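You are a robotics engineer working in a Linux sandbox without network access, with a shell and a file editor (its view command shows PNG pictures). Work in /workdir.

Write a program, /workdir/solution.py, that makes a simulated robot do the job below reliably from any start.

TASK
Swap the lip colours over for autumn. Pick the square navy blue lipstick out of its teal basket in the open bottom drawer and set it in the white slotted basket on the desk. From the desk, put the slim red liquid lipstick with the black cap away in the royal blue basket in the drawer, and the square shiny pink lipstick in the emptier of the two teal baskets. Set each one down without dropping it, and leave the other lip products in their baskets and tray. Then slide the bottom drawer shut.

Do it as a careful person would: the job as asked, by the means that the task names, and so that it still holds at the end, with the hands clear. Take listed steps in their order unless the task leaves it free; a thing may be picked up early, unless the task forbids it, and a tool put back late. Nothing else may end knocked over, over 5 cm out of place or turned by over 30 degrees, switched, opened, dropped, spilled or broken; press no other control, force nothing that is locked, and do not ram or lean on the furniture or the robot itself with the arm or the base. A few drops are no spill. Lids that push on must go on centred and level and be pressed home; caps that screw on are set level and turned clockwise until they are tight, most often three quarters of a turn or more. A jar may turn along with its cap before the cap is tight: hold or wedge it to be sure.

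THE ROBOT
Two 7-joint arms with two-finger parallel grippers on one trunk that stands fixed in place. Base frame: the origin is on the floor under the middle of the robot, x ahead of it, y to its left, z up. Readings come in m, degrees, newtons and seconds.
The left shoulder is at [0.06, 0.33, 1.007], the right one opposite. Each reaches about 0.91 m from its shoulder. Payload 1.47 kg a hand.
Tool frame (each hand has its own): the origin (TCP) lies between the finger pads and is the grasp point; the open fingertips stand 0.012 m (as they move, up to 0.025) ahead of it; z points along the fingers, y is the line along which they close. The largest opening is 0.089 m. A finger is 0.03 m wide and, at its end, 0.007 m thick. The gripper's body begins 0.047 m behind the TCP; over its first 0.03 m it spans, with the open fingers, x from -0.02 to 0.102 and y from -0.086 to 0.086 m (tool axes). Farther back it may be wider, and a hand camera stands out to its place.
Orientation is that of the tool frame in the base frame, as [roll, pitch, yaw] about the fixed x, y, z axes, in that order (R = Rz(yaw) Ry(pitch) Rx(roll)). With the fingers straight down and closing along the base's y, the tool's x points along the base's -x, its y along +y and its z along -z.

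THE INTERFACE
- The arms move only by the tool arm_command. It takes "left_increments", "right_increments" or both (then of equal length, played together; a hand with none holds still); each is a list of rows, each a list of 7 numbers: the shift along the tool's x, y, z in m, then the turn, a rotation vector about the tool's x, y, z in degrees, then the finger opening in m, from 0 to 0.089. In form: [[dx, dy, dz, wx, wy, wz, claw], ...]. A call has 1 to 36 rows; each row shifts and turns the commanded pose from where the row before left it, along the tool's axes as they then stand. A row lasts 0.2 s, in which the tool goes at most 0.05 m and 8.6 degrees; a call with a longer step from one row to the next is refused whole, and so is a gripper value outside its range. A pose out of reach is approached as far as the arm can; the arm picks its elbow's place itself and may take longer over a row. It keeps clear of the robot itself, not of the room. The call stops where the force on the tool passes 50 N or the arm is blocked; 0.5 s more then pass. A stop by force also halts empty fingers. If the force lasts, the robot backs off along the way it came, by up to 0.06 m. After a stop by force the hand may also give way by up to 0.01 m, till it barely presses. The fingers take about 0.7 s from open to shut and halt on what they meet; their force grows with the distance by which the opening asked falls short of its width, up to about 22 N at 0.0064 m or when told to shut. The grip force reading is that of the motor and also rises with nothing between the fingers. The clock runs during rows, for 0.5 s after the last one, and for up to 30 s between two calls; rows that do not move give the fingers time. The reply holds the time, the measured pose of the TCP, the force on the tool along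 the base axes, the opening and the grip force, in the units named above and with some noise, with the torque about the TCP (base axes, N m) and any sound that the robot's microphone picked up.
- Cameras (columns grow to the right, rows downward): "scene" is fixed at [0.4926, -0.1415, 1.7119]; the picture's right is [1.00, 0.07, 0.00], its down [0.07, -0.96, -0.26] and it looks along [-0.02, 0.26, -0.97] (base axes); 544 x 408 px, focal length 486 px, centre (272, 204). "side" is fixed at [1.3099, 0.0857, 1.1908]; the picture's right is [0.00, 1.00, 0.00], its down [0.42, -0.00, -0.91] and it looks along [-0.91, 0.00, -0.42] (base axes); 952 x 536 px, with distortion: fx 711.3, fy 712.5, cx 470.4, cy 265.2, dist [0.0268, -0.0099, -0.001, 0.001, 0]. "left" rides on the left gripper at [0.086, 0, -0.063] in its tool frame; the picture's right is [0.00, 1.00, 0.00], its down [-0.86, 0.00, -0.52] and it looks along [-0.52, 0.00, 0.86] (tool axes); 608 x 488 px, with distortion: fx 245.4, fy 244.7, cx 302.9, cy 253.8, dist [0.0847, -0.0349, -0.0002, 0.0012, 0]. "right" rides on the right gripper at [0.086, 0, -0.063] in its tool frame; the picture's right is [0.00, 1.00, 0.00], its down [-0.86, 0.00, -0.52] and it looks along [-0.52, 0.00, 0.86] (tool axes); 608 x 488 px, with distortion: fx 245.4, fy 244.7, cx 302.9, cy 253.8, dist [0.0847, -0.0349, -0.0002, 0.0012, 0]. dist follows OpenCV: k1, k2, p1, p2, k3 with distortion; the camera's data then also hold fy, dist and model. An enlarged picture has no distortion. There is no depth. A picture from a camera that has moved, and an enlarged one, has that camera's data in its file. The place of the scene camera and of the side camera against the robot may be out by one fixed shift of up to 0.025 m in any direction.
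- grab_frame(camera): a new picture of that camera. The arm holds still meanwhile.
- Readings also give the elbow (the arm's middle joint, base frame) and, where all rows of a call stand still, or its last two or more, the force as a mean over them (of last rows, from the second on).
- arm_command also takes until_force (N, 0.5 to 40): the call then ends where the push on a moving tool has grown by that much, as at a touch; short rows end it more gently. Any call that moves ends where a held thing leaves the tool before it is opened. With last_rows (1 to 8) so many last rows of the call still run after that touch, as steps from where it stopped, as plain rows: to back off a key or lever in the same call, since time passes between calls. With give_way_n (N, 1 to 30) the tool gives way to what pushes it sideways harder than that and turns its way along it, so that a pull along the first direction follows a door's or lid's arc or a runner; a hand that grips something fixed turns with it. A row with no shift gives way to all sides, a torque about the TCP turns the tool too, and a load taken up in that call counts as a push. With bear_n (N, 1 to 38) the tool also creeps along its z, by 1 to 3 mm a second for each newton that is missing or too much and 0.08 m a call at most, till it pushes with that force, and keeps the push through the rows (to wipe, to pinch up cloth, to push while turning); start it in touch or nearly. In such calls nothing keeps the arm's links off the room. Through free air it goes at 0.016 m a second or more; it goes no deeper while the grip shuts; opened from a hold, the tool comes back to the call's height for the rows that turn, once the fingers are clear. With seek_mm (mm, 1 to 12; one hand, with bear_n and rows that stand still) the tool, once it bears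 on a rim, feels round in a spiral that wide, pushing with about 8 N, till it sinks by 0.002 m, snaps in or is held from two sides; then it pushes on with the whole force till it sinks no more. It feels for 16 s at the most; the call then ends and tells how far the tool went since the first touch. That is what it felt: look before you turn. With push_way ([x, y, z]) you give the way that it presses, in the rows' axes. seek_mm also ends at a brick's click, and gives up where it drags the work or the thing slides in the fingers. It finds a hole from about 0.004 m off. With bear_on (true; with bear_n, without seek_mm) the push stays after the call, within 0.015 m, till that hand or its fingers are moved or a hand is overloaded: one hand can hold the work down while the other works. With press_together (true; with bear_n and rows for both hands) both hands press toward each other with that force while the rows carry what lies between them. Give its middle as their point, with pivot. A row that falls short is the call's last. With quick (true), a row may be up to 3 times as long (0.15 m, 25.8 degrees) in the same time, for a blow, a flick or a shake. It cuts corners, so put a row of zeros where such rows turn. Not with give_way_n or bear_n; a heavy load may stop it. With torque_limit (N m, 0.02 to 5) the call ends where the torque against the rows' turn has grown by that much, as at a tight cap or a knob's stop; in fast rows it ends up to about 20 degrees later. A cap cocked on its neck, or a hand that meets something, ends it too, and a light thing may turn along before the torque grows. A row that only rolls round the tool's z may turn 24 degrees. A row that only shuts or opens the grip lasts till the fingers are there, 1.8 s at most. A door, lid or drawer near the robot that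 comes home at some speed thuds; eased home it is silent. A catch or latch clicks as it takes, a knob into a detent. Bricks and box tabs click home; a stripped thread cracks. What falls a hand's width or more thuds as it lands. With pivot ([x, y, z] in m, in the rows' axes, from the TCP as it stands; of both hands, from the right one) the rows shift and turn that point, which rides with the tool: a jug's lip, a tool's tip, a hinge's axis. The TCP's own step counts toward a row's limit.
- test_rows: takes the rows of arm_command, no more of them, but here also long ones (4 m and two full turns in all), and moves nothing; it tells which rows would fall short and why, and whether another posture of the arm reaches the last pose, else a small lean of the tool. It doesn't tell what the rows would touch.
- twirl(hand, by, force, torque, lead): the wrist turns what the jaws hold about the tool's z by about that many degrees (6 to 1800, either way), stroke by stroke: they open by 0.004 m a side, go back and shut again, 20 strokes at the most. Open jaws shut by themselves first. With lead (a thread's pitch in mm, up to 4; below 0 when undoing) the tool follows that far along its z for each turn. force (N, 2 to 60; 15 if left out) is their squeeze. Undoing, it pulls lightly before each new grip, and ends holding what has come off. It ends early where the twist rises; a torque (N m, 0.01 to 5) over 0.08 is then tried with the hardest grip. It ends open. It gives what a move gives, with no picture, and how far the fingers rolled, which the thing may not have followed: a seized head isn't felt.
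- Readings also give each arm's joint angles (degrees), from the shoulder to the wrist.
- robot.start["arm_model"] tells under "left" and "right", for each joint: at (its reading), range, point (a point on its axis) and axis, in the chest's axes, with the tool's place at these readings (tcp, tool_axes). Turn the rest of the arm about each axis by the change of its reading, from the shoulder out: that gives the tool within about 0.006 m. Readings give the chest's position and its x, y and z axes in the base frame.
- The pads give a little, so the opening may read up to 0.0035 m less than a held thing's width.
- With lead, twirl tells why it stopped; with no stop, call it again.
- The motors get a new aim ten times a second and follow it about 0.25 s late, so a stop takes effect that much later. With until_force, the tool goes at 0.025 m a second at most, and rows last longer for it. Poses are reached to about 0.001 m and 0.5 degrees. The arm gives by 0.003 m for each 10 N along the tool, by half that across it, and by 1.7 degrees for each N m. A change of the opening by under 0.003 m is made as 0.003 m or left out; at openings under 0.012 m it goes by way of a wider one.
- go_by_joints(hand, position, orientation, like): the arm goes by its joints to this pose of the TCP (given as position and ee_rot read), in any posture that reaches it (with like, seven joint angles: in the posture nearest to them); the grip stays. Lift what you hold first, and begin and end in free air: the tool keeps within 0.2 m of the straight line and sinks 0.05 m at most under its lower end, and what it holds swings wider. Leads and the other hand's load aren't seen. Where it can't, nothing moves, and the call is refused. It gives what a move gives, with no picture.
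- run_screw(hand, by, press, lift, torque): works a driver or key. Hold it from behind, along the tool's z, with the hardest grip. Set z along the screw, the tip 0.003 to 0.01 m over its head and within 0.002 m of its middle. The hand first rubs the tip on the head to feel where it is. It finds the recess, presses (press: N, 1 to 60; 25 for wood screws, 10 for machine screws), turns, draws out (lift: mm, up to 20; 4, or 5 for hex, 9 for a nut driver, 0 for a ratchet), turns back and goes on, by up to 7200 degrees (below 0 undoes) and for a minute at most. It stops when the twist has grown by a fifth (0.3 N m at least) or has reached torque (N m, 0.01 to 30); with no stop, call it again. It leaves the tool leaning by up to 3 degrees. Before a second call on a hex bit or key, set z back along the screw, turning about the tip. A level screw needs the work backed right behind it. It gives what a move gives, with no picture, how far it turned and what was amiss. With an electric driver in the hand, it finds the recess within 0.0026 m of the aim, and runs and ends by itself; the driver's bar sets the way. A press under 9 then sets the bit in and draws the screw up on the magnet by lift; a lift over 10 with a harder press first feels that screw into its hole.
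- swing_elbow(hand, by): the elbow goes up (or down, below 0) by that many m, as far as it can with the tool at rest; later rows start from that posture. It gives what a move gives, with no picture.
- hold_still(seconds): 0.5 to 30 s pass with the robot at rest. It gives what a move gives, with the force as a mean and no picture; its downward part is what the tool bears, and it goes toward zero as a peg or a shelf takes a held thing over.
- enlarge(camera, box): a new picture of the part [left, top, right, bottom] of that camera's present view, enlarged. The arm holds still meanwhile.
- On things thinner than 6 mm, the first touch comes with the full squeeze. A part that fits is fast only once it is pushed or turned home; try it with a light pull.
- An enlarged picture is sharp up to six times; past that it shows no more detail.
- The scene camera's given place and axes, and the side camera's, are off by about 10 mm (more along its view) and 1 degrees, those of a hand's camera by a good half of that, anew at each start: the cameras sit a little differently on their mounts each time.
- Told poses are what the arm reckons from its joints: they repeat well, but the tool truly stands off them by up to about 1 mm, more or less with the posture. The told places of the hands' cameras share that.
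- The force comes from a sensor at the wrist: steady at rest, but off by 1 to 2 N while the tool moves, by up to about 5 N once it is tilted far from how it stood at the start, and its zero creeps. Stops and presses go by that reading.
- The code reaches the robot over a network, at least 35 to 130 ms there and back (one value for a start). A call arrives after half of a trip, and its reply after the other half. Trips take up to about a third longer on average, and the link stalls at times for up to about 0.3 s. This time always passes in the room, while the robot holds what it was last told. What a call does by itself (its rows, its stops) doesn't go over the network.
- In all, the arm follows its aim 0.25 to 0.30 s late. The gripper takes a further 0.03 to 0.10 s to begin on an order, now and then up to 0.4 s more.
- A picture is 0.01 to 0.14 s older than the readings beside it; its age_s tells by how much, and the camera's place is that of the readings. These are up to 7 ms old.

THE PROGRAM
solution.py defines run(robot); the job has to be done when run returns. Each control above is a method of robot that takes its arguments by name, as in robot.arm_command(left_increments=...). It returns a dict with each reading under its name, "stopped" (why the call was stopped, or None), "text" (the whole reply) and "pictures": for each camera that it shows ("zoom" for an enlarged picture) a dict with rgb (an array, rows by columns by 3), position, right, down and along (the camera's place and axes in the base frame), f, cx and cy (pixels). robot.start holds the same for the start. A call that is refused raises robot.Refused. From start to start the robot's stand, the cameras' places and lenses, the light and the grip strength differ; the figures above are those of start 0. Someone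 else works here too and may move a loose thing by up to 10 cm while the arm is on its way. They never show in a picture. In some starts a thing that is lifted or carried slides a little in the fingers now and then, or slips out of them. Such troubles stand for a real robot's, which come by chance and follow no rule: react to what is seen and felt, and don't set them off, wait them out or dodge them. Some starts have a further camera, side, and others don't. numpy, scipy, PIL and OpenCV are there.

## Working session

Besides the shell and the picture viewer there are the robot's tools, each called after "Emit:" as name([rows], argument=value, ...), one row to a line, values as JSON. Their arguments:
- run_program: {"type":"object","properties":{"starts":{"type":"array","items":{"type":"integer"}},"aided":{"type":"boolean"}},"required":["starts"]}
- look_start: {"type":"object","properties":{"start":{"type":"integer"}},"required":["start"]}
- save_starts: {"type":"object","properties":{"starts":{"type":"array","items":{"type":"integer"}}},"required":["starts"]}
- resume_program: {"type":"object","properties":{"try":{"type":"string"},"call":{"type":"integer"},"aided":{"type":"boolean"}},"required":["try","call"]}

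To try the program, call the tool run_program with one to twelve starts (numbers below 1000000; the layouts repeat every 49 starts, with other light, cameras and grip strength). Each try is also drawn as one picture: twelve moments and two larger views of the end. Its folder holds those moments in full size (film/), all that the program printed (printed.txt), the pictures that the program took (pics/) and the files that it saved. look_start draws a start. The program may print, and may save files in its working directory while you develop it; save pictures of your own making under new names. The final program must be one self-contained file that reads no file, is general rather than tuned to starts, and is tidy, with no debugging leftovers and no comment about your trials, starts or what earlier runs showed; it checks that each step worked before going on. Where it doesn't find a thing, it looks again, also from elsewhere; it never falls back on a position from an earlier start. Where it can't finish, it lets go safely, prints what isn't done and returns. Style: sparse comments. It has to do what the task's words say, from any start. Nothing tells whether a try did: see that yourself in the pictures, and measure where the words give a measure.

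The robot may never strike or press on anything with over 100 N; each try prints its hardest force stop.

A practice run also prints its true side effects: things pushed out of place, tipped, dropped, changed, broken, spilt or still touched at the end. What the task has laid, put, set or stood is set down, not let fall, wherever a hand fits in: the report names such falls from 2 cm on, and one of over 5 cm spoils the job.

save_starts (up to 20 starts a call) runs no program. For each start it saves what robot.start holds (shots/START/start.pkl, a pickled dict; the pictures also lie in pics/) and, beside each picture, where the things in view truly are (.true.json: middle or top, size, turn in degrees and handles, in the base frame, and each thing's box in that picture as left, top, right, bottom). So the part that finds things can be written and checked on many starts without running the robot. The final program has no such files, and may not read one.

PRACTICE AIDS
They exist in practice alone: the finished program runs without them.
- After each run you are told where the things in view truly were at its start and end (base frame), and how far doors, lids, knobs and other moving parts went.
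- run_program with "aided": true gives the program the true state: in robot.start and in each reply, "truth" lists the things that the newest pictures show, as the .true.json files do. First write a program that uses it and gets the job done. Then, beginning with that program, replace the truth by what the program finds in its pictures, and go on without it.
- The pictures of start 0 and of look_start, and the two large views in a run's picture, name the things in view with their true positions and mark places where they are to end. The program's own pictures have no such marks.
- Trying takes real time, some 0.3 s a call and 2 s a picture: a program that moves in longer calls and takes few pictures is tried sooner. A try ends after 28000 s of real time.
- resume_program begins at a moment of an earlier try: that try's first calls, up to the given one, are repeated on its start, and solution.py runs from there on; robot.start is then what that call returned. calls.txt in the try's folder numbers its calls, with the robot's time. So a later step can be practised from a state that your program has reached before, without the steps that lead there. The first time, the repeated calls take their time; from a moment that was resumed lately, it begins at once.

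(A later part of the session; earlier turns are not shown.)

View /workdir/runs/016_start63020/film.png

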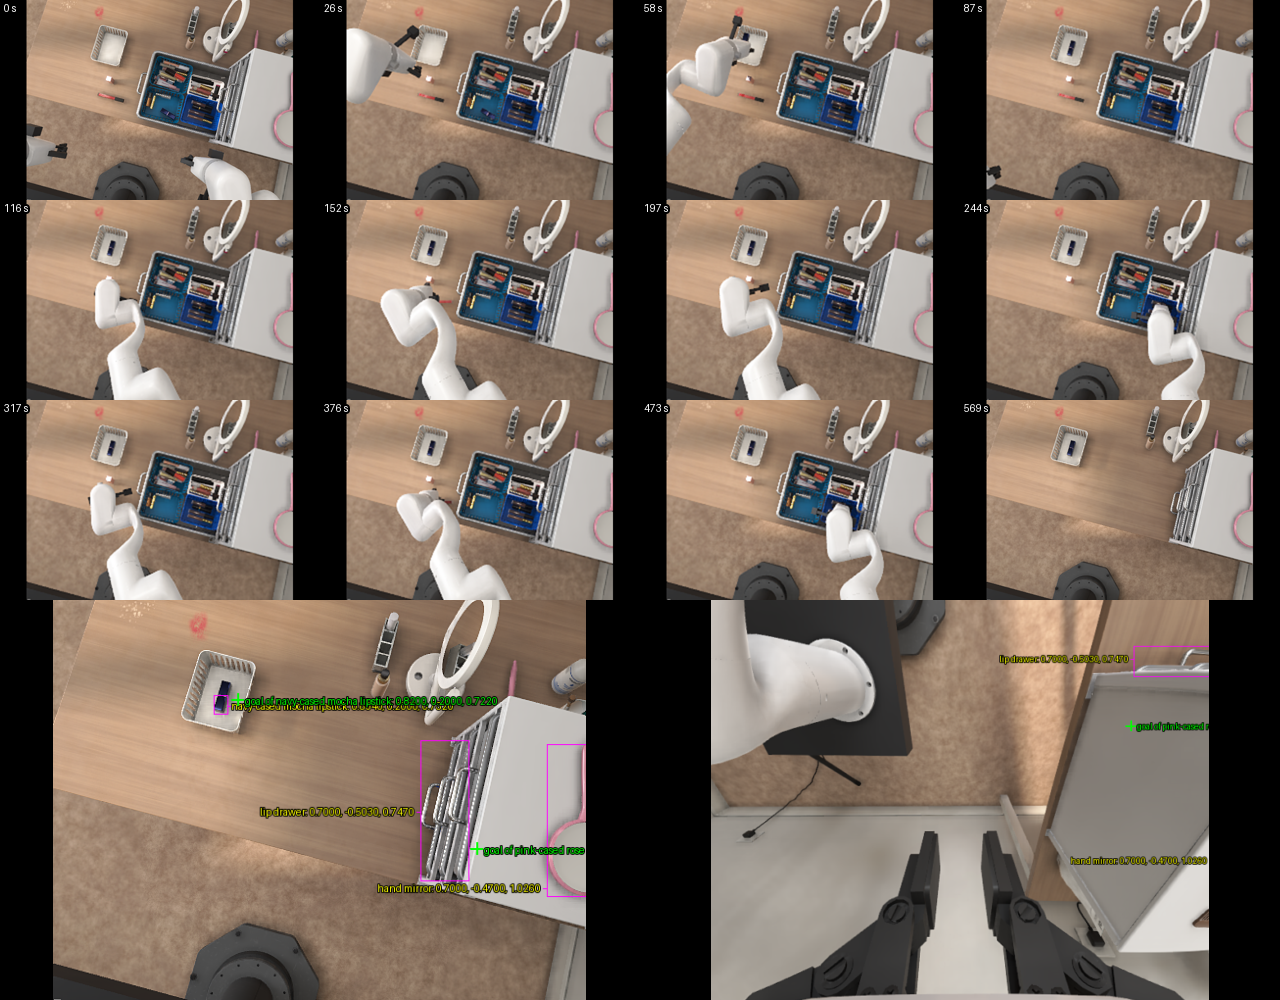

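```bash
cd /workdir && wc -l src/* && cat src/f_job.py
```

```text
  194 src/a_base.py
  403 src/b_view.py
  154 src/c_item.py
  147 src/d_arm.py
  285 src/e_plan.py
  372 src/f_job.py
 1555 total
# ---------------------------------------------------------------- the job

PARK = (0.22, 0.08, 0.12)  # ahead of, outside of and over the shoulder
PARK_JOINTS = (-20, -45, 0, 127, 0, 98, -110)  # elbow up, far from all limits
ATTEMPTS = 8

# Stances for looking: twist of the hand, distance, lean.
DRAWER_STANCES = ((-125, 0.2, 0), (-85, 0.17, 12), (-45, 0.19, 0), (10, 0.19, 0))
FURTHER_STANCES = ((-20, 0.24, 10), (-100, 0.24, 0))
CLOSE_STANCES = ((-20, 0.17, 0), (-110, 0.16, 10))
DESK_STANCES = ((-10, 0.27, 0), (-100, 0.25, 10))
DESK_SPOTS = ((0.03, 0.17), (-0.06, 0.09), (0.12, 0.22), (0.0, 0.3), (0.14, 0.06))  # from the drawer's front


class Job:
    def __init__(self, robot):
        self.robot = robot
        readings = dict(robot.start)
        self.arms = [Arm(robot, side, readings) for side in ('left', 'right')]
        self.room = None
        self.white = self.blue = self.emptier = None
        self.pending = [NAVY, RED, PINK]
        self.last_seen, self.navy_home = {}, None

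    # ---- getting about

    def go(self, pose, step=0.035):
        """Goes to pose by a free way; an arm that gets stuck starts afresh from its parking posture."""
        if self.arm.follow(self.room.route(self.arm, pose), step):
            #D note('stuck', self.arm.read('joint angles'))
            self.rise()
            self.park(self.arm)
            self.arm.move(self.room.route(self.arm, pose), step)

    def views_of(self, target, stances):
        views = []
        for twist, *rest in stances:
            self.go(self.room.viewpoint(self.arm, target, self.arm.sign * twist, *rest))
            views.append(self.arm.look())
        return views

    def park(self, arm):
        if not arm.parked:
            home = arm.shoulder + np.array(PARK) * [1, arm.sign, 1]
            clear = np.array([home[0] + 0.06, arm.sign * max(arm.sign * arm.pose.p[1], 0.1), home[2]])
            first, last = [Pose(p, hand_axes(heading(p - arm.shoulder) + PARK_JOINTS[6] * arm.sign))
                           for p in (clear, home)]
            arm.move(self.room.route(arm, first), 0.04)
            if not arm.go_by_joints(last, PARK_JOINTS):
                arm.move([arm.posture(last)], 0.04)
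            arm.parked = True

    def engage(self, arm):
        for other in self.arms:
            if other is not arm:
                self.park(other)
        self.arm = arm

    def rise(self):
        arm = self.arm
        if arm.pose.p[2] < self.room.desk + HOVER - 0.01:
            over, short, _ = self.room.approach(arm.pose)
            arm.move([arm.posture(short), arm.posture(over)], 0.012)

    # ---- finding things

    def survey(self):
        pictures = list(self.robot.start['pictures'].values())
        rough = rough_baskets([View(picture, Camera()) for picture in pictures])
        if rough is None:
            for arm in self.arms:
                arm.move([arm.posture() + [-0.06, 0.04 * arm.sign, 0.1, 0, 0, 0]])
            pictures += [self.robot.grab_frame(camera=name)['pictures'][name] for name in ('scene', 'left', 'right')]
            rough = rough_baskets([View(picture, Camera()) for picture in pictures])
        if rough is None:
            raise Trouble('the open drawer is not to be seen')
        teal, blue = rough
        frame = Pose(teal, turn('z', heading(teal - blue) - 90))
        drawer = Drawer(Pose(frame.world([0, 0.1, 0.01]), frame.R), 0.3)
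        self.room = Room(teal[2] - DRAWER_FLOOR - BASKET_DEPTH, drawer)
        for arm in self.arms:
            self.park(arm)
        self.calibrate()
        self.find_navy()
        self.find_white()

    def calibrate(self):
        """Measures the camera's mount, the baskets and the drawer in views from all round."""
        arm, room, views = self.arm, self.room, []
        arm.opening = OPEN
        # Each fit improves the mount, and with it the guesses of the next round.
        for stances in (DRAWER_STANCES, (), FURTHER_STANCES, ()):
            middle = room.drawer.pose.world([0, -0.11, -0.01])
            views += self.views_of(middle, stances)
            middle[2] = rim_height(views, middle)
            baskets = basket_guesses(views, 'teal', middle, 0.27, 2) + basket_guesses(views, 'blue', middle, 0.27, 1)
            if len(baskets) < 3 or min(fit_rims(views, baskets, arm.camera, True, (16, 10, 5, 3, 2.5))) < 0.7:
                continue
            desk = baskets[0].floor - BASKET_BASE - DRAWER_FLOOR
            drawer = find_drawer(views, baskets, desk)
            if drawer is not None:
                drawer.travel = measure_travel(views, drawer, desk)
                if drawer.travel:
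                    break
        else:
            raise Trouble('the baskets in the drawer cannot be made out')
        arm.first_views = views
        arm.camera.cast = colour_cast(views, drawer)
        #D note('calibrated', arm.side, 'desk', round(desk, 4), 'drawer', mm(drawer.pose.p), round(heading(drawer.pose.R[:, 0]), 1), 'travel', round(drawer.travel, 4), [mm(b.pose.p) for b in baskets], 'cast', arm.camera.cast.round(2))
        if not room.baskets:
            room.desk, room.drawer, room.baskets = desk, drawer, baskets
            bare = [basket.survey(views) for basket in baskets]
            self.emptier, self.blue = baskets[int(bare[1] > bare[0])], baskets[2]

    def find_navy(self):
        room = self.room
        navy = room.recognise(NAVY, self.arm.first_views, room.in_teal, self.blue.levels)
        for basket in room.baskets[:2]:
            if navy is None:
                navy = room.recognise(NAVY, self.views_of(basket.pose.p, CLOSE_STANCES), room.in_teal, basket.levels)
        if navy is not None:
            self.remember(navy)
            self.navy_home = navy.pose.world(CORNERS * (navy.half + 0.004))

    def desk_spots(self):
        return [self.room.drawer.pose.world([x, y, 0]) for x, y in DESK_SPOTS]

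    def find_white(self):
        if not any(self.scan_desk(spot) for spot in self.desk_spots()):
            raise Trouble('the white basket is not to be found')

    def scan_desk(self, spot):
        """Notes the lipsticks and the white basket around a spot; returns whether the basket was seen."""
        room = self.room
        target = np.r_[spot[:2], room.desk]
        views = self.views_of(target, DESK_STANCES)
        for item in self.pending:
            stowed = item.name in room.loose and room.drawer.holds(room.loose[item.name].pose.p)
            if not stowed and (self.arm.held is None or self.arm.held.name != item.name):
                self.remember(room.recognise(item, views, room.on_desk, [room.desk], self.expected(item)))
        guesses = basket_guesses(views, 'white', target + UP * (BASKET_DEPTH + BASKET_BASE), 0.33, 4)
        white = best_basket(views, [guess for guess in guesses if not room.drawer.holds(guess.pose.p)])
        #D note('white', white and mm(white.pose.p))
        if white is not None:
            if self.white is None:
                self.white = white
                room.baskets.append(white)
            self.white.pose = white.pose
        return white is not None

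    def scan_drawer(self, item):
        """Looks for a lipstick among what has changed in the drawer, which is full of lookalikes."""
        room, views = self.room, []
        for before in self.arm.first_views[:len(DRAWER_STANCES)]:
            self.go(before.tool)
            views.append(self.arm.look().since(before, self.blue.levels[1], self.navy_home if item is NAVY else None))
        levels = self.blue.levels + [self.blue.pose.p[2]]
        self.remember(room.recognise(item, views, room.in_drawer, levels, loose=True))

    def remember(self, item):
        if item is not None:
            self.room.loose[item.name], self.last_seen[item.name] = item, item.pose.p

    def expected(self, item):
        return self.last_seen.get(item.name, self.desk_spots()[0])

    def search(self, item):
        """Looks about, nearest to where the lipstick was last seen first, until it is found."""
        room = self.room
        self.arm.opening = OPEN
        last = self.expected(item)
        spots = sorted(self.desk_spots(), key=lambda spot: np.linalg.norm((spot - last)[:2]))
        scans = [partial(self.scan_desk, spot) for spot in spots]
        scans.insert(0 if room.drawer.holds(last) else 1, partial(self.scan_drawer, item))
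        for scan in scans:
            scan()
            if item.name in room.loose:
                return room.loose[item.name]
        return None

    def confirm(self, view, *guesses, least=MIN_QUALITY):
        """The lipstick as the view shows it, near one of the guesses, or None."""
        matches = [refine(guess, [view], self.room.top_only(guess)) for guess in guesses]
        seen = max(matches, key=lambda match: match.quality)
        #D note('confirm', show(guesses[0]), '->', show(seen))
        return seen if seen.quality > least else None

    def unmoved(self, basket, view):
        """Checks a basket from above; in doubt, finds it anew from two sides."""
        was, trial = basket.pose, replace(basket)
        share = fit_rims([view], [trial], reaches=(12, 7, 4), slack=0.002)[0]
        #D note('basket', basket.kind, round(share, 2), mm(trial.pose.p - basket.pose.p, 1))
        if share > 0.8 and trial.pose.near(was, 0.004, 3):
            return True
        if basket is self.white:
            self.find_white()
        else:
            views = self.views_of(was.p, CLOSE_STANCES)
            found = best_basket(views, basket_guesses(views, basket.kind, was.p, 0.2, 2), was.p)
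            if found is None:
                raise Trouble(f'the {basket.kind} basket is not to be found')
            basket.pose = found.pose
        basket.pose = Pose(basket.pose.p, basket.pose.R @ turn('z', 180 * (basket.pose.R[:, 0] @ was.R[:, 0] < 0)))
        #D note('basket anew', basket.kind, mm(basket.pose.p - was.p, 1))
        return basket.pose.near(was, 0.004, 3)

    # ---- moving a lipstick

    def transfer(self, item, basket):
        room, put, why = self.room, False, 'it did not stay there'
        for _ in range(ATTEMPTS):
            try:
                self.rise()
                if self.arm.held is not None:
                    self.set_down(None)
                found = room.loose.get(item.name) or self.search(item)
                if found is None and not put:
                    why = 'it is not to be found'
                    break
                if found is None or basket.holds(found.pose.p, 0.005):
                    self.pending.remove(item)
                    return
                put = False
                goal = self.pick(found, basket)
                put = self.set_down(goal) and goal is basket
            except Trouble as trouble:
                #D note('trouble', trouble)
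                why = trouble
                room.loose.pop(item.name, None)
                self.last_seen[item.name] = self.arm.pose.p
        raise Trouble(f'the {item.name} could not be put in its place: {why}')

    def reach_over(self, item, basket):
        """Brings a hand over the lipstick; returns the grip, the lipstick as seen, and where it can go."""
        room = self.room
        for _ in range(4):
            goal, grip = basket, plan_pick(room, self.arms, item, basket)
            if grip is None:
                goal, grip = None, plan_pick(room, self.arms, item, None)
            if grip is None:
                raise Trouble(f'there is no room to grip the {item.name}')
            #D note('grip', describe(grip))
            self.engage(grip.arm)
            if not grip.arm.first_views:
                self.calibrate()
            grip.arm.opening = grip.opening
            self.go(room.approach(grip.tool)[0])
            seen = self.confirm(grip.arm.look(), item)
            if seen is None:
                raise Trouble(f'the {item.name} is no longer there')
            grip = replace(grip, tool=seen.pose.carry(item.pose.inverse()).carry(grip.tool))
            close, item = seen.pose.near(item.pose, 0.01, 20 if item.upright else 8), seen
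            self.remember(item)
            obstacles, bound = room.obstacles(item, item.bottom), grip.cost + 3
            if close and room.approach_cost(grip.arm, grip.tool, grip.opening, obstacles, bound) < bound:
                return grip, item, goal
        raise Trouble(f'no grip on the {item.name} holds good')

    def pick(self, item, basket):
        """Takes the lipstick; returns the basket, or None if it must first be relaid on the desk."""
        grip, item, goal = self.reach_over(item, basket)
        arm, tool = self.arm, grip.tool
        over, short, _ = self.room.approach(tool)
        arm.move([arm.posture(over), arm.posture(short)], 0.01, until_force=6.0)
        seen = self.confirm(arm.look(), item, least=MIN_QUALITY / 2)
        if seen is None or abs(tool.local(seen.pose.p)[1]) > (grip.opening - item.width) / 2 + 0.002:
            raise Trouble(f'the {item.name} is no longer under the fingers')
        if arm.feel(tool.backed(0.0 if item.upright else -0.008), 2.5, 0.0015):
            if (tool.p - arm.pose.p) @ tool.R[:, 2] > 0.004:
                raise Trouble(f'the fingers met something beside the {item.name}')
            #D note('touched', mm(tool.local(arm.pose.p), 1), arm.read('contact_force'))
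            arm.move([arm.posture(arm.pose.backed(0.0012))])
        held = replace(grip.held, pose=grip.held.pose.shifted(arm.pose.local(tool.p) * [1, 0, 1]))
        arm.set_fingers(0.0)
        #D note('gripped', arm.gap, arm.read('grasp_force'), arm.read('contact_force'))
        if not -0.004 < arm.gap - item.width < 0.003:
            arm.set_fingers(grip.opening)
            raise Trouble(f'the fingers did not close on the {item.name}')
        arm.held = held
        self.room.take(item)
        self.rise()
        return goal

    def set_down(self, basket):
        """Lowers what is held into the basket, or to the desk, until it rests; returns whether it went as planned."""
        room, arm = self.room, self.arm
        for _ in range(4):
            plan = plan_set_down(room, arm, arm.held, resting_places(room, arm.held, basket), near=arm.pose)
            if plan is None:
                raise Trouble(f'there is no room to set the {arm.held.name} down')
            #D note('set down', describe(plan))
            over, short, tool = room.approach(plan.tool)
            self.go(over, 0.02)
            if basket is None or self.unmoved(basket, arm.look()):
                break
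        else:
            raise Trouble(f'the {basket.kind} basket does not keep its place')
        if not arm.pose.near(over, 0.005, 3):
            self.go(over, 0.02)
        if not (arm.feel(short, 5.0, 0.01) or arm.feel(tool.backed(-LAYER - 0.006), 3.0, 0.0015)):
            raise Trouble(f'the {arm.held.name} found nothing to rest on')
        #D note('touched', mm(tool.local(arm.pose.p), 1), arm.read('contact_force'))
        if arm.pose.p[2] - tool.p[2] > (LAYER if basket else 0.05):
            raise Trouble(f'the {arm.held.name} met something on the way down')
        arm.move([arm.posture(arm.pose.shifted(UP * 0.0005))])
        placed = replace(arm.held, pose=arm.pose.carry(arm.held.pose))
        arm.held, self.last_seen[placed.name] = None, placed.pose.p
        arm.set_fingers(plan.opening)
        self.rise()
        view = arm.look()
        self.remember(self.confirm(view, placed, placed.lowered(basket.floor if basket else room.desk)))
        if basket is not None:
            self.unmoved(basket, view)
        return basket is None or basket.holds(placed.pose.p, 0.005)

    # ---- the drawer

    def shut_drawer(self):
        room = self.room
        push = plan_push(room, self.arms)
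        if push is None:
            raise Trouble('neither hand can get at the drawer')
        #D note('push', describe(push))
        self.engage(push.arm)
        arm, out, travel = push.arm, room.drawer.pose.R[:, 1], room.drawer.travel
        over, short, before = room.approach(push.tool.shifted(0.025 * out))
        arm.opening = 0.0
        self.go(over)
        arm.move([arm.posture(short), arm.posture(before)], 0.01, until_force=6.0)
        arm.feel(push.tool.shifted(-0.015 * out), 38, 0.003)
        #D note('drawer', mm(arm.pose.p - push.tool.p, 1), arm.read('contact_force'))
        for force in (6, 20):
            home = (arm.feel(push.tool.shifted((0.012 - travel) * out), force + 6, 0.008)
                    or arm.feel(push.tool.shifted((-0.05 - travel) * out), force, 0.0004))
            gone = (push.tool.p - arm.pose.p) @ out
            #D note('drawer', mm(arm.pose.p - push.tool.p, 1), arm.read('contact_force'), travel)
            home = home and gone > travel - 0.012
            if home:
                break
        arm.move([arm.posture(arm.pose.shifted(0.08 * out))], 0.02)
        room.slide_drawer(min(gone, travel))
        self.rise()
        if not home:
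            raise Trouble('the drawer does not go all the way in')

    def withdraw(self):
        """Sets down what is still held and takes the hand out of the way."""
        if self.room is not None:
            self.rise()
            if self.arm.held is not None:
                self.set_down(None)
            self.park(self.arm)


def run(robot):
    job = Job(robot)
    steps = [('finding the baskets', job.survey),
             ('putting the navy lipstick in the white basket', lambda: job.transfer(NAVY, job.white)),
             ('putting the red liquid lipstick in the blue basket', lambda: job.transfer(RED, job.blue)),
             ('putting the pink lipstick in the emptier teal basket', lambda: job.transfer(PINK, job.emptier)),
             ('shutting the drawer', job.shut_drawer)]
    try:
        while steps:
            steps[0][1]()
            steps.pop(0)
    except (Trouble, robot.Refused) as trouble:
        print(f'Not done: {", ".join(name for name, _ in steps)} ({trouble}).')
    try:
        job.withdraw()
    except (Trouble, robot.Refused) as trouble:
        print(f'Not done: withdrawing the hand ({trouble}).')
```

```bash
cd /workdir && cat src/e_plan.py; cat dev/build.py; cat dev/n.sh
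```

```text
# ---------------------------------------------------------------- planning

HOVER = 0.14  # height of the tool over the desk between baskets
TIP_CLEARANCE = 0.0015


@dataclass
class Room:
    desk: float
    drawer: Drawer
    baskets: list = field(default_factory=list)
    loose: dict = field(default_factory=dict)  # lipsticks by name, where last seen

    def on_desk(self, point):
        x, y, _ = self.drawer.pose.local(point)
        return abs(x) < 0.3 and -self.drawer.travel < y < 0.4 and not self.drawer.holds(point, 0.005)

    def in_drawer(self, point):
        """In the drawer or on its rim, and not where a known lipstick lies."""
        return self.drawer.holds(point, -0.03) and not any(item.covers(point, 0.02) for item in self.loose.values())

    def in_teal(self, point):
        return any(basket.kind == 'teal' and basket.holds(point) for basket in self.baskets)

    def top_only(self, item):
        """Among the baskets a mirror case shows its own colour only on top."""
        return item.mirror and self.drawer.holds(item.pose.p)

    def recognise(self, item, views, where, levels, expected=None, loose=False):
        """The best match for a lipstick that rests about on one of the levels where it may be, or None.

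        The farther a match is from the expected place, the better it has to be."""
        def doubt(guess):
            return 0.0 if expected is None else 0.16 * ramp(np.linalg.norm((guess.pose.p - expected)[:2]), 0.1, 0.3)

        def merit(guess):
            silhouette = Silhouette(guess, views, self.top_only(guess))
            return silhouette.quality(guess.pose) + 0.3 * silhouette.score(guess.pose) - doubt(guess)

        guesses = [guess for view in views for guess in lipstick_guesses(item, view, levels) if where(guess.pose.p)]
        matches = [refine(guess, views, self.top_only(guess), loose) for guess in sorted(guesses, key=merit)[-5:]]
        #D note('recognise', item.name, len(guesses), [(show(m)) for m in sorted(matches, key=merit)[::-1][:4]])
        matches = [match for match in matches if where(match.pose.p) and match.quality - doubt(match) > MIN_QUALITY]
        return max(matches, key=merit, default=None)

    def slide_drawer(self, by):
        """Notes that the drawer has gone in, and that what it holds is out of the way."""
        self.baskets = [basket for basket in self.baskets if not self.drawer.holds(basket.pose.p)]
        self.loose = {name: item for name, item in self.loose.items() if not self.drawer.holds(item.pose.p)}
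        self.drawer = Drawer(self.drawer.pose.shifted(-by * self.drawer.pose.R[:, 1]), self.drawer.travel - by)

    def take(self, item):
        self.loose.pop(item.name, None)
        for basket in self.baskets:
            basket.contents = basket.contents[~item.covers(basket.pose.world(basket.contents))]

    def obstacles(self, ignore=None, level=0.0):
        """Points on all that stands in the way, but for a lipstick and the basket contents below level."""
        points = [self.drawer.walls(), self.drawer.cabinet(), self.fence()]
        for basket in self.baskets:
            contents = basket.pose.world(basket.contents)
            keep = contents[:, 2] > level + 0.006
            if ignore is not None:
                keep &= ~ignore.covers(contents)
            points += [basket.walls(), contents[keep]]
        points += [item.surface() for name, item in self.loose.items() if ignore is None or name != ignore.name]
        return np.vstack(points)

    def fence(self):
        """The desk beyond the drawer is crowded with tall things, so the hands stay out of it."""
        frame = self.drawer.pose
        beyond = (DRAWER_HALF_WIDTH + 0.05) * np.sign(frame.R[0, 0])
        return frame.world(lattice([beyond], span(-self.drawer.travel, -0.07, 0.02), span(-0.06, 0.24, 0.02)))

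    def clearance(self, arm, tool, gap, obstacles):
        """The least distance of the hand and the forearm from the obstacles and the desk."""
        points = tool.local(obstacles)
        near = points[np.all(np.abs(points - [0.02, 0, -0.13]) < [0.12, 0.11, 0.2], axis=1)]
        root, wrist, elbow = arm.joints(tool)
        tall = obstacles[obstacles[:, 2] > self.desk + 0.15]
        return min(hand_distance(near, gap).min(initial=0.035),
                   tool.world(HAND_CORNERS)[:, 2].min() - self.desk,
                   segment_distance(tall, root, wrist).min() - 0.055,
                   segment_distance(tall, wrist, elbow + [0, 0.05 * arm.sign, 0]).min() - 0.055)

    def approach(self, tool):
        """The poses by which the hand comes down to tool: over it, just short of it, there."""
        short = tool.backed(0.02)
        return [short.shifted(UP * max(self.desk + HOVER - short.p[2], 0.03)), short, tool]

    def approach_cost(self, arm, tool, gap, obstacles, bound):
        over, short, _ = self.approach(tool)
        strain, worst = max(arm.strain(tool), arm.strain(over)), 0.0
        for pose in (tool, short, short.shifted((over.p - short.p) / 2), over):
            if strain + worst >= bound:
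                return np.inf
            worst = max(worst, crowding(self.clearance(arm, pose, gap, obstacles)))
        return strain + worst

    def route(self, arm, goal):
        """Postures that take the hand and its load to goal, as low as it can go with room to spare."""
        obstacles = self.obstacles()
        tree = cKDTree(obstacles)

        def room_at(pose):
            free = self.clearance(arm, pose, arm.gap, obstacles)
            if arm.held is not None:
                free = min(free, tree.query(pose.world(arm.held.surface()))[0].min())
            return free

        start, end = arm.posture(), arm.posture(goal)
        wanted, routes = min(0.02, room_at(arm.pose), room_at(goal)) - 0.003, []
        for height, out in itertools.product((0.0, 0.17, 0.24, 0.32, 0.42), (0.0, 0.06, 0.14)):
            ends = [posture.copy() for posture in (start, end)]
            for posture in ends:
                posture[2] = max(posture[2], self.desk + height)
                posture[:3] += out * self.drawer.pose.R[:, 1]
            postures = [end] if height == out == 0 else ends + [end]
            poses = interpolate([start] + postures, 0.02)
            if max(arm.extent(pose) for pose in poses) < max(MAX_REACH + 0.008, arm.extent(arm.pose)):
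                routes.append((min(map(room_at, poses)), postures))
                if routes[-1][0] >= wanted:
                    return postures
        free, postures = max(routes, key=lambda route: route[0], default=(0, None))
        if free < 0.004:
            raise Trouble(f'the {arm.side} arm has no free way')
        return postures

    def viewpoint(self, arm, target, twist, distance, lean=0.0):
        """A pose, near the one asked for, from which the hand points at target."""
        away, obstacles = unit((target - arm.shoulder) * [1, 1, 0]), self.obstacles()
        changes = itertools.product((0, 10, -10, 20, 30, 40), (0, 12, 24, 36), (0, 25, -25, 50, -50), (0, 0.05))
        for outward, inward, spin, back in sorted(changes, key=lambda c: abs(c[0]) + c[1] + abs(c[2]) + 400 * c[3]):
            axes = hand_axes(heading(away) + twist + spin, (lean + outward) * away - inward * self.drawer.pose.R[:, 1])
            pose = Pose(target, axes).backed(distance + back)
            if arm.strain(pose) < 1.6 and self.clearance(arm, pose, OPEN, obstacles) > 0.03:
                return pose
        raise Trouble(f'the {arm.side} hand cannot get a view')


@dataclass
class Contact:
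    """How a hand meets a lipstick, to take it or to set it down."""
    arm: Arm
    tool: Pose
    opening: float
    held: Lipstick  # with its pose in the tool frame
    cost: float


def crowding(clearance):
    if clearance < 0.001:
        return np.inf
    return float(12 * ramp(clearance, 0.008, 0.001) ** 2 + ramp(clearance, 0.02, 0.001))


def cheapest(options, further_cost, bound=np.inf):
    """The option whose own cost and further_cost(option, room left under the best) add up to least."""
    best = None
    for option in sorted(options, key=lambda option: option.cost):
        if option.cost >= bound:
            break
        total = option.cost + further_cost(option, bound - option.cost)
        if total < bound:
            best, bound = replace(option, cost=total), total
    return best


def grips(arm, item):
    if item.upright:
        ways = itertools.product((0, 90, 180, 270), (0,), (0,), either_way(10, 20, 32))
    else:
        ways = itertools.product((0, 180), item.holds, either_way(7, 14, 21), either_way(10, 20, 28, 40, 52))
    for (spin, along, roll, pitch), play in itertools.product(ways, (0.024, 0.016, 0.01)):
        facing = turn('z', heading(item.pose.R[:, 0]) + spin)
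        axes = facing @ turn('x', roll) @ turn('y', pitch) @ FINGERS_DOWN
        anchor = item.pose.world([along, 0, 0])
        if item.upright:
            tool = Pose(anchor + UP * 0.006, axes).backed(tip_ahead(item.width) - 0.018)
            depth = 0.012
        else:
            lowest = (fingertip_corners(item.width + play) @ axes[2]).min()
            ahead = (item.width / 2 + lowest - TIP_CLEARANCE) / axes[2, 2]
            tool = Pose(anchor, axes).backed(ahead)
            depth = tip_ahead(item.width) - ahead + 0.008 * np.tan(np.radians(abs(pitch)))
        if depth > 0.002:
            # The closing fingers roll it square to their pads.
            squared = Pose(item.pose.p, facing @ turn('x', roll) @ facing.T @ item.pose.R)
            offset = abs(along - item.holds[0])
            cost = ((roll / 14) ** 2 + (pitch / 16) ** 2 + 3 * ramp(depth, 0.006, 0.002)
                    + 2 * ramp(play, 0.022, 0.01) ** 2 + 30 * offset + 4 * ramp(offset, 0.018, 0.022))
            yield Contact(arm, tool, item.width + play, replace(item, pose=tool.inverse().carry(squared)), cost)


def resting_places(room, item, basket):
    """Lipstick poses in a basket, or on the desk without one, each with a cost and the obstacles there."""
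    if basket is None:
        frame = Pose(np.r_[room.drawer.pose.world([0, 0.12, 0])[:2], room.desk], room.drawer.pose.R)
        spots, solid, soft = lattice(span(-0.1, 0.1, 0.025), span(-0.03, 0.06, 0.03), [0]), room.obstacles(), []
    else:
        frame = Pose(np.r_[basket.pose.p[:2], basket.floor], basket.pose.R)
        spots = lattice(np.arange(-4, 5) * 0.008, np.arange(-5, 6) * 0.009, [0])
        solid, soft = basket.walls(), basket.pose.world(basket.contents)
    solid, soft = cKDTree(solid), cKDTree(np.vstack([np.reshape(soft, (-1, 3))[:, :2], [9, 9]]))
    angles = np.arange(0, 360, 15.0) if item.length < 0.08 or basket is None else (0, 8, -8, 180, 172, 188)
    body, places = replace(item, pose=Pose(np.zeros(3), np.eye(3))).surface(), []
    for angle, spot in itertools.product(angles, spots):
        pose = frame.carry(Pose(spot + UP * item.half[2], turn('z', 90 + angle)))
        aside = soft.query(pose.world(body)[:, :2])[0].min()
        on_top = aside < 0.006
        if on_top and item.upright:
            continue
        pose = pose.shifted(UP * LAYER * on_top)
        free = solid.query(pose.world(body))[0].min()
        if free > 0.005 and (basket is None or all(basket.holds(p) for p in pose.world(CORNERS * item.half))):
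            cost = 3 * ramp(free, 0.016, 0.005) ** 2 + 20 * np.linalg.norm(spot) + 0.3 * abs(np.sin(np.radians(angle)))
            places.append((cost + (4 if on_top else 3 * ramp(aside, 0.018, 0.006)), pose, on_top))
    places.sort(key=lambda place: place[0])
    obstacles = {on_top: room.obstacles(level=frame.p[2] + LAYER * on_top) for on_top in (False, True)}
    return [(cost - places[0][0], pose, obstacles[bool(on_top)]) for cost, pose, on_top in places[:400]]


def plan_set_down(room, arm, held, places, bound=30.0, near=None):
    opening, best, mount = held.width + 0.01, None, held.pose.inverse()
    for cost, pose, obstacles in places:
        if cost >= bound:
            break
        for roll in (0,) if held.upright else (0, 8, -8, 16, -16):
            tool = Pose(pose.p, pose.R @ turn('x', roll)).carry(mount)
            total = cost + (roll / 10) ** 2 + (0 if near is None else 0.6 * (not near.near(tool, 1, 10)))
            if total < bound:
                total += room.approach_cost(arm, tool, opening, obstacles, bound - total)
            if total < bound:
                best, bound = Contact(arm, tool, opening, held, total), total
    return best


def plan_pick(room, arms, item, basket):
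    """The best grip, by any of the arms, with which the lipstick can also be set down."""
    obstacles = room.obstacles(item, item.bottom)
    others = {name: other for name, other in room.loose.items() if name != item.name}
    places, onward = resting_places(replace(room, loose=others), item, basket), {}

    def further_cost(grip, bound):
        cost = room.approach_cost(grip.arm, grip.tool, grip.opening, obstacles, bound)
        if cost >= bound:
            return np.inf
        key = (grip.arm.side, *np.round(grip.held.pose.R[:, 0], 2), *np.round(grip.held.pose.R[:, 2], 2),
               round(grip.held.pose.p[0] / 0.004))
        if key not in onward:
            set_down = plan_set_down(room, grip.arm, grip.held, places, bound)
            onward[key] = set_down.cost if set_down else np.inf
        return cost + onward[key]

    options = [replace(grip, cost=grip.cost + 1.5 * arm.parked) for arm in arms for grip in grips(arm, item)]
    return cheapest(options, further_cost, 30.0)


def plan_push(room, arms):
    """A hand and its pose with shut fingertips against the drawer's front, beside the handle."""
    drawer = room.drawer
    across, out = drawer.pose.R[:, 0], drawer.pose.R[:, 1]
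    shut = replace(room)
    shut.slide_drawer(drawer.travel)
    at_first, at_last, options = room.obstacles(), shut.obstacles(), []
    for arm, x, lean, aside, spin in itertools.product(
            arms, (-0.1, -0.085, 0.085, 0.1), (35, 42, 50), (0, 12, -12, 24, -24), (0, 90, 180, 270)):
        axes = hand_axes(heading(out) + spin, aside * across - lean * out)
        tips = fingertip_corners(0.0) @ axes.T
        leading = tips[tips @ out < (tips @ out).min() + 0.001].mean(0)
        spot = np.r_[drawer.pose.world([x, -FRONT_SETBACK, 0])[:2], room.desk + HANDLE[2]]
        cost = (aside / 20) ** 2 + (lean - 35) / 15 + 10 * abs(x) + 0.5 * (spin % 180 != 0) + 1.5 * arm.parked
        options.append(Contact(arm, Pose(spot - leading, axes), 0.0, None, cost))

    def further_cost(push, bound):
        before, end = push.tool.shifted(0.025 * out), push.tool.shifted(-drawer.travel * out)
        strain = max(push.arm.strain(pose) for pose in (room.approach(before)[0], before, end))
        if strain >= bound:
            return np.inf
        return strain + max(crowding(room.clearance(push.arm, end, 0.0, at_last)),
                            room.approach_cost(push.arm, before, 0.0, at_first, bound))

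    return cheapest(options, further_cost, 30.0)


import sys,glob,re
src=''.join(open(p).read() for p in sorted(glob.glob('/workdir/src/*.py')))
if 'final' in sys.argv:
    src=''.join(l for l in src.splitlines(True) if not l.lstrip().startswith('#D '))
else:
    src=re.sub(r'(?m)^(\s*)#D ',r'\1',src)+open('/workdir/dev/devtail.py').read().replace('__FAULTS__',next((a[7:] for a in sys.argv if a.startswith('faults=')),'0'))
compile(src,'solution.py','exec')
open('/workdir/solution.py','w').write(src)
print(len(src.splitlines()),'lines')
#!/bin/bash
# condensed notes
for r in "$@"; do echo "== $r"; grep -vE "FELT|touched|gripped|calibrated|TRUE (lip|white|blue|nudes)|\] basket|\] drawer|\] white" /workdir/runs/$r/notes.txt | awk '{ if ($0 ~ /TRUE/) {t=$0} else { if ($0 ~ /trouble|INJECT/ || ($0 ~ /recognise/ && t!="")) { if (t!="") print t; t=""}; print } }' | sed -e 's/ lipstick//; s/-cased [a-z]*//' | cut -c1-${W:-150} | tail -n +5; done
```

```bash
cd /workdir && python dev/build.py && cat dev/devtail.py && cat src/d_arm.py
```

```text
1691 lines


# ================= dev logging
import pickle, traceback, time
_LOG = []
FAULTS = __FAULTS__
_STATE = dict(D=np.zeros(3), n=0, pics=0, clock=0, file=None, truth={})

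def note(*a):
    if _STATE['file'] is None:
        _STATE['file'] = open('notes.txt', 'w')
    print(f"[{_STATE['n']} p{_STATE['pics']} t{_STATE['clock']:.0f}]", *a, file=_STATE['file'], flush=True)

def mm(p, digits=0):
    v = (np.asarray(p) * 1000).round(digits)
    return '(' + ' '.join(f'{x:g}' for x in v) + ')'

def show(i):
    return f"{'U' if i.upright else 'L'}{mm(i.pose.p, 1)} h{heading(i.pose.R[:, 0]):.0f} q{i.quality:.2f}"

def describe(c):
    q = c.arm.posture(c.tool)
    return (f"{c.arm.side} cost {c.cost:.1f} p {mm(q[:3])} lean {q[3:5].round()} yaw {q[5]:.0f} ext {c.arm.extent(c.tool):.3f} open {c.opening:.3f}"
            + (f" hold {mm(c.held.pose.p)}" if c.held else ''))

class _Spy:
    def __init__(self, robot):
        self._r, self.Refused, self.start = robot, robot.Refused, robot.start
        _LOG.append(('start', {}, self._strip(robot.start, True)))
        self._truth(robot.start)
        self._last, self._phase = dict(robot.start), 0
        rng = np.random.default_rng(int(abs(sum(robot.start['pictures']['left']['position'])) * 1e7) + FAULTS)
        self._plan = {i.name: (int(rng.choice([1, 2, 2])), round(rng.uniform(0.25, 1), 2)) for i in (NAVY, RED, PINK)}

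    def _fault(self, name, kw):
        if name != 'arm_command' or not FAULTS or FAULTS >= 100:
            return False
        key = next(k for k in kw if k.endswith('increments'))
        rows, gap = kw[key], self._last[key.split('_')[0] + '_finger_gap']
        held = _STATE['job'].arm.held
        if held is None or rows[-1][6] != 0.0 or len(rows) < 6:
            self._phase = 0
            return False
        self._phase += 1
        plan = self._plan.get(held.name)
        if plan is None or plan[0] != self._phase:
            return False
        del self._plan[held.name]
        i = int(plan[1] * (len(rows) - 3))
        new = [list(r) for r in rows[:i + 2]]
        for r in new[i:]:
            r[6] = held.width + 0.012
        kw[key] = (new + [[0.0] * 6 + [held.width + 0.012]] + [[0.0] * 7] * 3)[-36:]
        kw.pop('until_force', None)
        note('INJECT slip', held.name, plan)
        return True

    def _strip(self, r, start=False):
        r = dict(r)
        r['pictures'] = {c: dict(p, rgb=cv2.imencode('.png', np.asarray(p['rgb']))[1]) for c, p in (r.get('pictures') or {}).items()}
        return r

    def _truth(self, r):
        tr = r.get('truth')
        for t in (tr['things'] if isinstance(tr, dict) else tr or []):
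            if 'centre' in t and not t['name'].endswith(' cap') and any(k in t['name'] for k in ('navy', 'red liq', 'pink-c', 'basket', 'lip drawer')):
                v = np.r_[t['centre'], t.get('yaw', 0) / 2000, t.get('tilt', 0) / 2000, t.get('now', 0)]
                old = _STATE['truth'].get(t['name'])
                if old is None or np.abs(v - old).max() > 0.0025:
                    _STATE['truth'][t['name']] = v
                    note('   TRUE', t['name'], mm(t['centre']), t.get('yaw'), t.get('tilt'), t.get('now', ''))

    def __getattr__(self, name):
        def call(**kw):
            fault = self._fault(name, kw)
            r = getattr(self._r, name)(**kw)
            if fault:
                r = dict(r, stopped='the held thing left the tool (injected)')
            self._last = dict(self._last, **r)
            _STATE['n'] += 1
            _STATE['pics'] += name in ('grab_frame', 'enlarge')
            _STATE['clock'] = r.get('clock', _STATE['clock'])
            _LOG.append((name, kw, self._strip(r)))
            if r.get('stopped'):
                note('   stopped:', str(r['stopped'])[:150].replace('the force on the tool changed by as much as was asked; the commanded pose now lies on the row','FELT').split("'s line")[0])
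            for k in r:
                if 'sound' in k or 'hear' in k:
                    note('   ', k, r[k])
            self._truth(r)
            return r
        return call

_run = run
_init = Job.__init__

def _job_init(self, robot):
    _init(self, robot)
    _STATE['job'] = self
Job.__init__ = _job_init

_transfer = Job.transfer

def _moved_transfer(self, item, basket):
    if FAULTS >= 100:
        rng = np.random.default_rng(int(abs(sum(self.robot.start['pictures']['left']['position'])) * 1e7) + FAULTS + len(item.name))
        def shift(lo, hi):
            a = rng.uniform(0, 6.283)
            return rng.uniform(lo, hi) * np.array([np.cos(a), np.sin(a), 0])
        if item is NAVY:
            for _ in range(100):
                d = shift(0.02, 0.1)
                if self.room.drawer.pose.local(self.white.pose.p + d)[1] > 0.13 and all(np.linalg.norm((self.white.pose.p + d - i.pose.p)[:2]) > 0.11 for i in self.room.loose.values()):
                    break
            self.white.pose = Pose(self.white.pose.p + d, turn('z', rng.uniform(-20, 20)) @ self.white.pose.R)
            note('INJECT white believed off by', mm(d))
        elif item.name in self.room.loose:
            was = self.room.loose[item.name]
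            for _ in range(100):
                d = shift(0.015, 0.1)
                p = was.pose.p + d
                if self.room.drawer.pose.local(p)[1] > 0.09 and not self.white.holds(p, -0.05) and all(np.linalg.norm((p - i.pose.p)[:2]) > 0.06 for i in self.room.loose.values() if i is not was):
                    break
            self.remember(replace(was, pose=Pose(p, turn('z', rng.uniform(-30, 30)) @ was.pose.R)))
            note('INJECT', item.name, 'believed off by', mm(d))
    return _transfer(self, item, basket)
Job.transfer = _moved_transfer

def run(robot):
    t = time.process_time()
    try:
        _run(_Spy(robot))
    except Exception:
        note(traceback.format_exc())
        print('CRASH')
    note('end; cpu', round(time.process_time() - t))
    pickle.dump(_LOG, open('log.pkl', 'wb'))
# ---------------------------------------------------------------- arms

SHOULDER = (0.06, 0.33)
WRIST_BACK = 0.247
WRIST_OFFSET = 0.076
UPPER_ARM = 0.298
FOREARM = 0.351
MAX_REACH = 0.634
MAX_TWIST = 140.0
MIN_WRIST_BEND = 28.0
MAX_ROWS = 36
GIVE = 0.0008  # of the arm and fingers under load, metres per newton


def hand_axes(yaw, lean=np.zeros(3)):
    """Fingers down, then tipped towards the level vector lean by its length in degrees."""
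    return rotation(np.radians([lean[1], -lean[0], 0])) @ turn('z', yaw) @ FINGERS_DOWN


def posture_pose(posture):
    return Pose(posture[:3], hand_axes(posture[5], posture[3:5]))


def interpolate(postures, step):
    """Poses along straight legs between postures, a row apart."""
    poses = []
    for a, b in zip(postures, postures[1:]):
        rows = max(np.linalg.norm((b - a)[:3]) / step, (np.linalg.norm((b - a)[3:5]) + abs(b - a)[5]) / 7.5)
        poses += [posture_pose(a + t * (b - a)) for t in np.linspace(0, 1, int(rows) + 2)[1:]]
    return poses


class Arm:
    def __init__(self, robot, side, readings):
        self.robot, self.side, self.readings = robot, side, readings
        self.sign = 1 if side == 'left' else -1
        self.shoulder = np.array(readings['chest position']) + [SHOULDER[0], self.sign * SHOULDER[1], 0]
        self.camera = Camera()
        self.opening = OPEN
        self.held = None  # a lipstick, with its pose in the tool frame
        self.parked = False
        self.first_views = []  # of the drawer, before this hand took anything

    def read(self, name):
        return np.array(self.readings[f'{self.side}_{name}'], float)

    @property
    def pose(self):
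        return Pose(self.read('position'), Rotation.from_euler('xyz', self.read('ee_rot'), degrees=True).as_matrix())

    @property
    def gap(self):
        return float(self.read('finger_gap'))

    @property
    def load(self):
        return float(np.linalg.norm(self.read('contact_force')))

    def posture(self, pose=None):
        """Position, lean and yaw, with the yaw on the turn that the last joint allows."""
        twist = self.sign * self.read('joint angles')[6] if pose is None else 0.0
        pose = pose or self.pose
        lean = unit(pose.R[:2, 2]) * np.degrees(np.arccos(np.clip(-pose.R[2, 2], -1, 1)))
        yaw = -heading(pose.R[:, 0] @ hand_axes(0, lean))
        expected = heading(pose.p - self.shoulder) + twist
        return np.r_[pose.p, lean, expected + wrap(yaw - expected)]

    def joints(self, pose):
        """The places of the hand's root, the wrist and, roughly, the elbow."""
        fingers = pose.R[:, 2]
        root = pose.p - WRIST_BACK * fingers
        out = root - self.shoulder
        wrist = root - WRIST_OFFSET * unit(out - (out @ fingers) * fingers)
        reach, line = np.linalg.norm(wrist - self.shoulder), unit(wrist - self.shoulder)
        along = (reach ** 2 + UPPER_ARM ** 2 - FOREARM ** 2) / (2 * reach)
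        rise = np.sqrt(max(UPPER_ARM ** 2 - along ** 2, 0))
        return root, wrist, self.shoulder + along * line + rise * unit(UP - line[2] * line)

    def extent(self, pose):
        return np.linalg.norm(self.joints(pose)[1] - self.shoulder)

    def strain(self, pose):
        """0 for a comfortable pose, infinite for one that the arm cannot take."""
        root, wrist, elbow = self.joints(pose)
        reach = np.linalg.norm(wrist - self.shoulder)
        bend = np.degrees(np.arctan2((wrist - elbow) @ unit(root - wrist), (wrist - elbow) @ pose.R[:, 2]))
        twist = abs(wrap(self.posture(pose)[5] - heading(pose.p - self.shoulder)))
        if not 0.25 < reach < MAX_REACH or bend < MIN_WRIST_BEND or twist > MAX_TWIST:
            return np.inf
        return float(ramp(reach, MAX_REACH - 0.025, MAX_REACH) + ramp(twist, MAX_TWIST - 35, MAX_TWIST))

    def command(self, rows, **options):
        return self.check(self.robot.arm_command(**{f'{self.side}_increments': rows}, **options))

    def go_by_joints(self, pose, like):
        """Returns whether the arm got to pose, in the posture nearest to the joint angles like."""
        angles = Rotation.from_matrix(pose.R).as_euler('xyz', degrees=True)
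        try:
            self.check(self.robot.go_by_joints(hand=self.side, position=pose.p.tolist(),
                                               orientation=angles.tolist(), like=list(like)))
        except self.robot.Refused:
            #D note('by joints refused', self.read('joint angles'))
            return False
        #D note('by joints', self.read('joint angles'))
        return self.pose.near(pose, 0.01, 5.0)

    def check(self, reply):
        """Takes in the readings of a move; returns why it was stopped, if it was."""
        self.readings.update(reply)
        self.parked = False
        if self.held is not None and self.gap < 0.6 * self.held.width:
            name, self.held = self.held.name, None
            raise Slipped(f'the {name} slipped out of the fingers')
        return reply['stopped']

    def follow(self, postures, step, **options):
        """Goes through the postures; returns why it was stopped, if it was."""
        poses = interpolate([self.posture()] + postures, step)
        for first in range(0, len(poses), MAX_ROWS - 1):
            rows, last, load = [], self.pose, self.load
            for pose in poses[first:first + MAX_ROWS - 1]:
                spin = np.degrees(cv2.Rodrigues(last.R.T @ pose.R)[0][:, 0])
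                rows.append([*map(float, last.local(pose.p)), *map(float, spin), self.opening])
                last = pose
            stopped = self.command(rows + [[0.0] * 6 + [self.opening]], **options)
            if stopped or not self.pose.near(last, 0.007 + GIVE * max(load, self.load), 5.0):
                return stopped or 'it fell short'
        return None

    def move(self, postures, step=0.03, **options):
        stopped = self.follow(postures, step, **options)
        if stopped:
            raise Trouble(f'the {self.side} arm did not get through: {stopped}')

    def feel(self, pose, force, step):
        """Moves straight to pose unless it meets something; returns whether it did."""
        return self.follow([self.posture(pose)], step, until_force=float(force)) is not None

    def set_fingers(self, opening):
        self.opening = float(opening)
        self.command([[0.0] * 6 + [self.opening]] * 3)

    def look(self):
        picture = self.robot.grab_frame(camera=self.side)['pictures'][self.side]
        return View(picture, self.camera, self.pose, self.gap, self.held)
```

Emit:
run_program(starts=[63020,630591], aided=true)

```text
start 63020: the program ran to its end; ended at 341 s after 126 calls; force stops 0; side effects: none; picture: runs/017_start63020/film.png
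truly, at the start (base frame, m): navy-cased mocha lipstick middle [0.609, -0.098, 0.74], turned 163.0 degrees; white basket top [0.82, 0.2, 0.722], turned -90.0 degrees; red liquid lipstick middle [0.61, 0.156, 0.728], turned 180.0 degrees; blue basket top [0.643, -0.247, 0.73], turned 179.0 degrees; pink-cased rose lipstick middle [0.68, 0.16, 0.735], turned 180.0 degrees; nudes basket top [0.632, -0.083, 0.73], turned -179.0 degrees; lip drawer middle [0.7, -0.183, 0.747], slid to 0.32 (shut 0.0, open 0.32); beige concealer middle [0.61, -0.398, 0.928], turned 180.0 degrees; beige concealer cap middle [0.61, -0.419, 0.928], turned 180.0 degrees; nude lip liner middle [0.598, -0.415, 0.828], turned 180.0 degrees; teal-cased black mascara middle [0.625, -0.401, 0.832], turned 180.0 degrees; copper lip gloss cap middle [0.617, -0.258, 0.738], turned 177.0 degrees; copper lip gloss middle [0.618, -0.237, 0.738], turned 177.0 degrees; blue basket middle [0.643, -0.247, 0.756], turned 179.0 degrees; plum liquid lipstick cap middle [0.638, -0.259, 0.738], turned 177.0 degrees; plum liquid lipstick middle [0.639, -0.237, 0.738], turned 177.0 degrees
truly, at the end (base frame, m): navy-cased mocha lipstick middle [0.805, 0.199, 0.732], turned -90.0 degrees; white basket top [0.82, 0.2, 0.722], turned -90.0 degrees; red liquid lipstick middle [0.619, -0.575, 0.738], turned -3.0 degrees; pink-cased rose lipstick middle [0.625, -0.412, 0.745], turned 91.0 degrees; nudes basket top [0.633, -0.403, 0.73], turned -178.0 degrees; lip drawer middle [0.7, -0.503, 0.747], slid to -0.0 (shut 0.0, open 0.32); beige concealer middle [0.61, -0.398, 0.928], turned 180.0 degrees; beige concealer cap middle [0.61, -0.419, 0.928], turned 180.0 degrees; hand mirror middle [0.7, -0.47, 1.026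], turned -172.0 degrees; nude lip liner middle [0.598, -0.415, 0.828], turned 180.0 degrees
truly, parts that move: lip drawer slides from 0 (shut) to 320 (open) mm: 320 at the start, -0 to 320 on the way, -0 at the end; clear-capped taupe lipstick sleeve turns from 0 (shut) to 540 (open) degrees: 0 at the start, 0 to 0 on the way, 0 at the end

start 630591: the program ran to its end; ended at 341 s after 126 calls; force stops 0; side effects: none; picture: runs/017_start630591/film.png
truly, at the start (base frame, m): navy-cased mocha lipstick middle [0.609, -0.098, 0.74], turned 163.0 degrees; white basket top [0.82, 0.2, 0.722], turned -90.0 degrees; red liquid lipstick middle [0.61, 0.156, 0.728], turned 180.0 degrees; blue basket top [0.643, -0.247, 0.73], turned 179.0 degrees; pink-cased rose lipstick middle [0.68, 0.16, 0.735], turned 180.0 degrees; nudes basket top [0.632, -0.083, 0.73], turned -179.0 degrees; lip drawer middle [0.7, -0.183, 0.747], slid to 0.32 (shut 0.0, open 0.32); beige concealer middle [0.61, -0.398, 0.928], turned 180.0 degrees; beige concealer cap middle [0.61, -0.419, 0.928], turned 180.0 degrees; nude lip liner middle [0.598, -0.415, 0.828], turned 180.0 degrees; teal-cased black mascara middle [0.625, -0.401, 0.832], turned 180.0 degrees; bronzer compact lid middle [0.685, -0.38, 0.93], turned to -0.0 degrees (shut 0.0, open 125.0); copper lip gloss cap middle [0.617, -0.258, 0.738], turned 177.0 degrees; copper lip gloss middle [0.618, -0.237, 0.738], turned 177.0 degrees; blue basket middle [0.643, -0.247, 0.756], turned 179.0 degrees; plum liquid lipstick cap middle [0.638, -0.259, 0.738], turned 177.0 degrees
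truly, at the end (base frame, m): navy-cased mocha lipstick middle [0.803, 0.2, 0.732], turned -89.0 degrees; white basket top [0.82, 0.2, 0.722], turned -90.0 degrees; red liquid lipstick middle [0.635, -0.578, 0.754], turned -8.0 degrees; pink-cased rose lipstick middle [0.633, -0.411, 0.745], turned -179.0 degrees; lip drawer middle [0.7, -0.503, 0.747], slid to -0.0 (shut 0.0, open 0.32); beige concealer middle [0.61, -0.398, 0.928], turned 180.0 degrees; beige concealer cap middle [0.61, -0.419, 0.928], turned 180.0 degrees; hand mirror middle [0.7, -0.47, 1.026], turned -172.0 degrees; nude lip liner middle [0.598, -0.415, 0.828], turned 180.0 degrees
truly, parts that move: lip drawer slides from 0 (shut) to 320 (open) mm: 320 at the start, -0 to 320 on the way, -0 at the end; bronzer compact lid turns from 0 (shut) to 125 (open) degrees: -0 at the start, -0 to -0 on the way, -0 at the end; clear-capped taupe lipstick sleeve turns from 0 (shut) to 540 (open) degrees: 0 at the start, 0 to 0 on the way, 0 at the end
```

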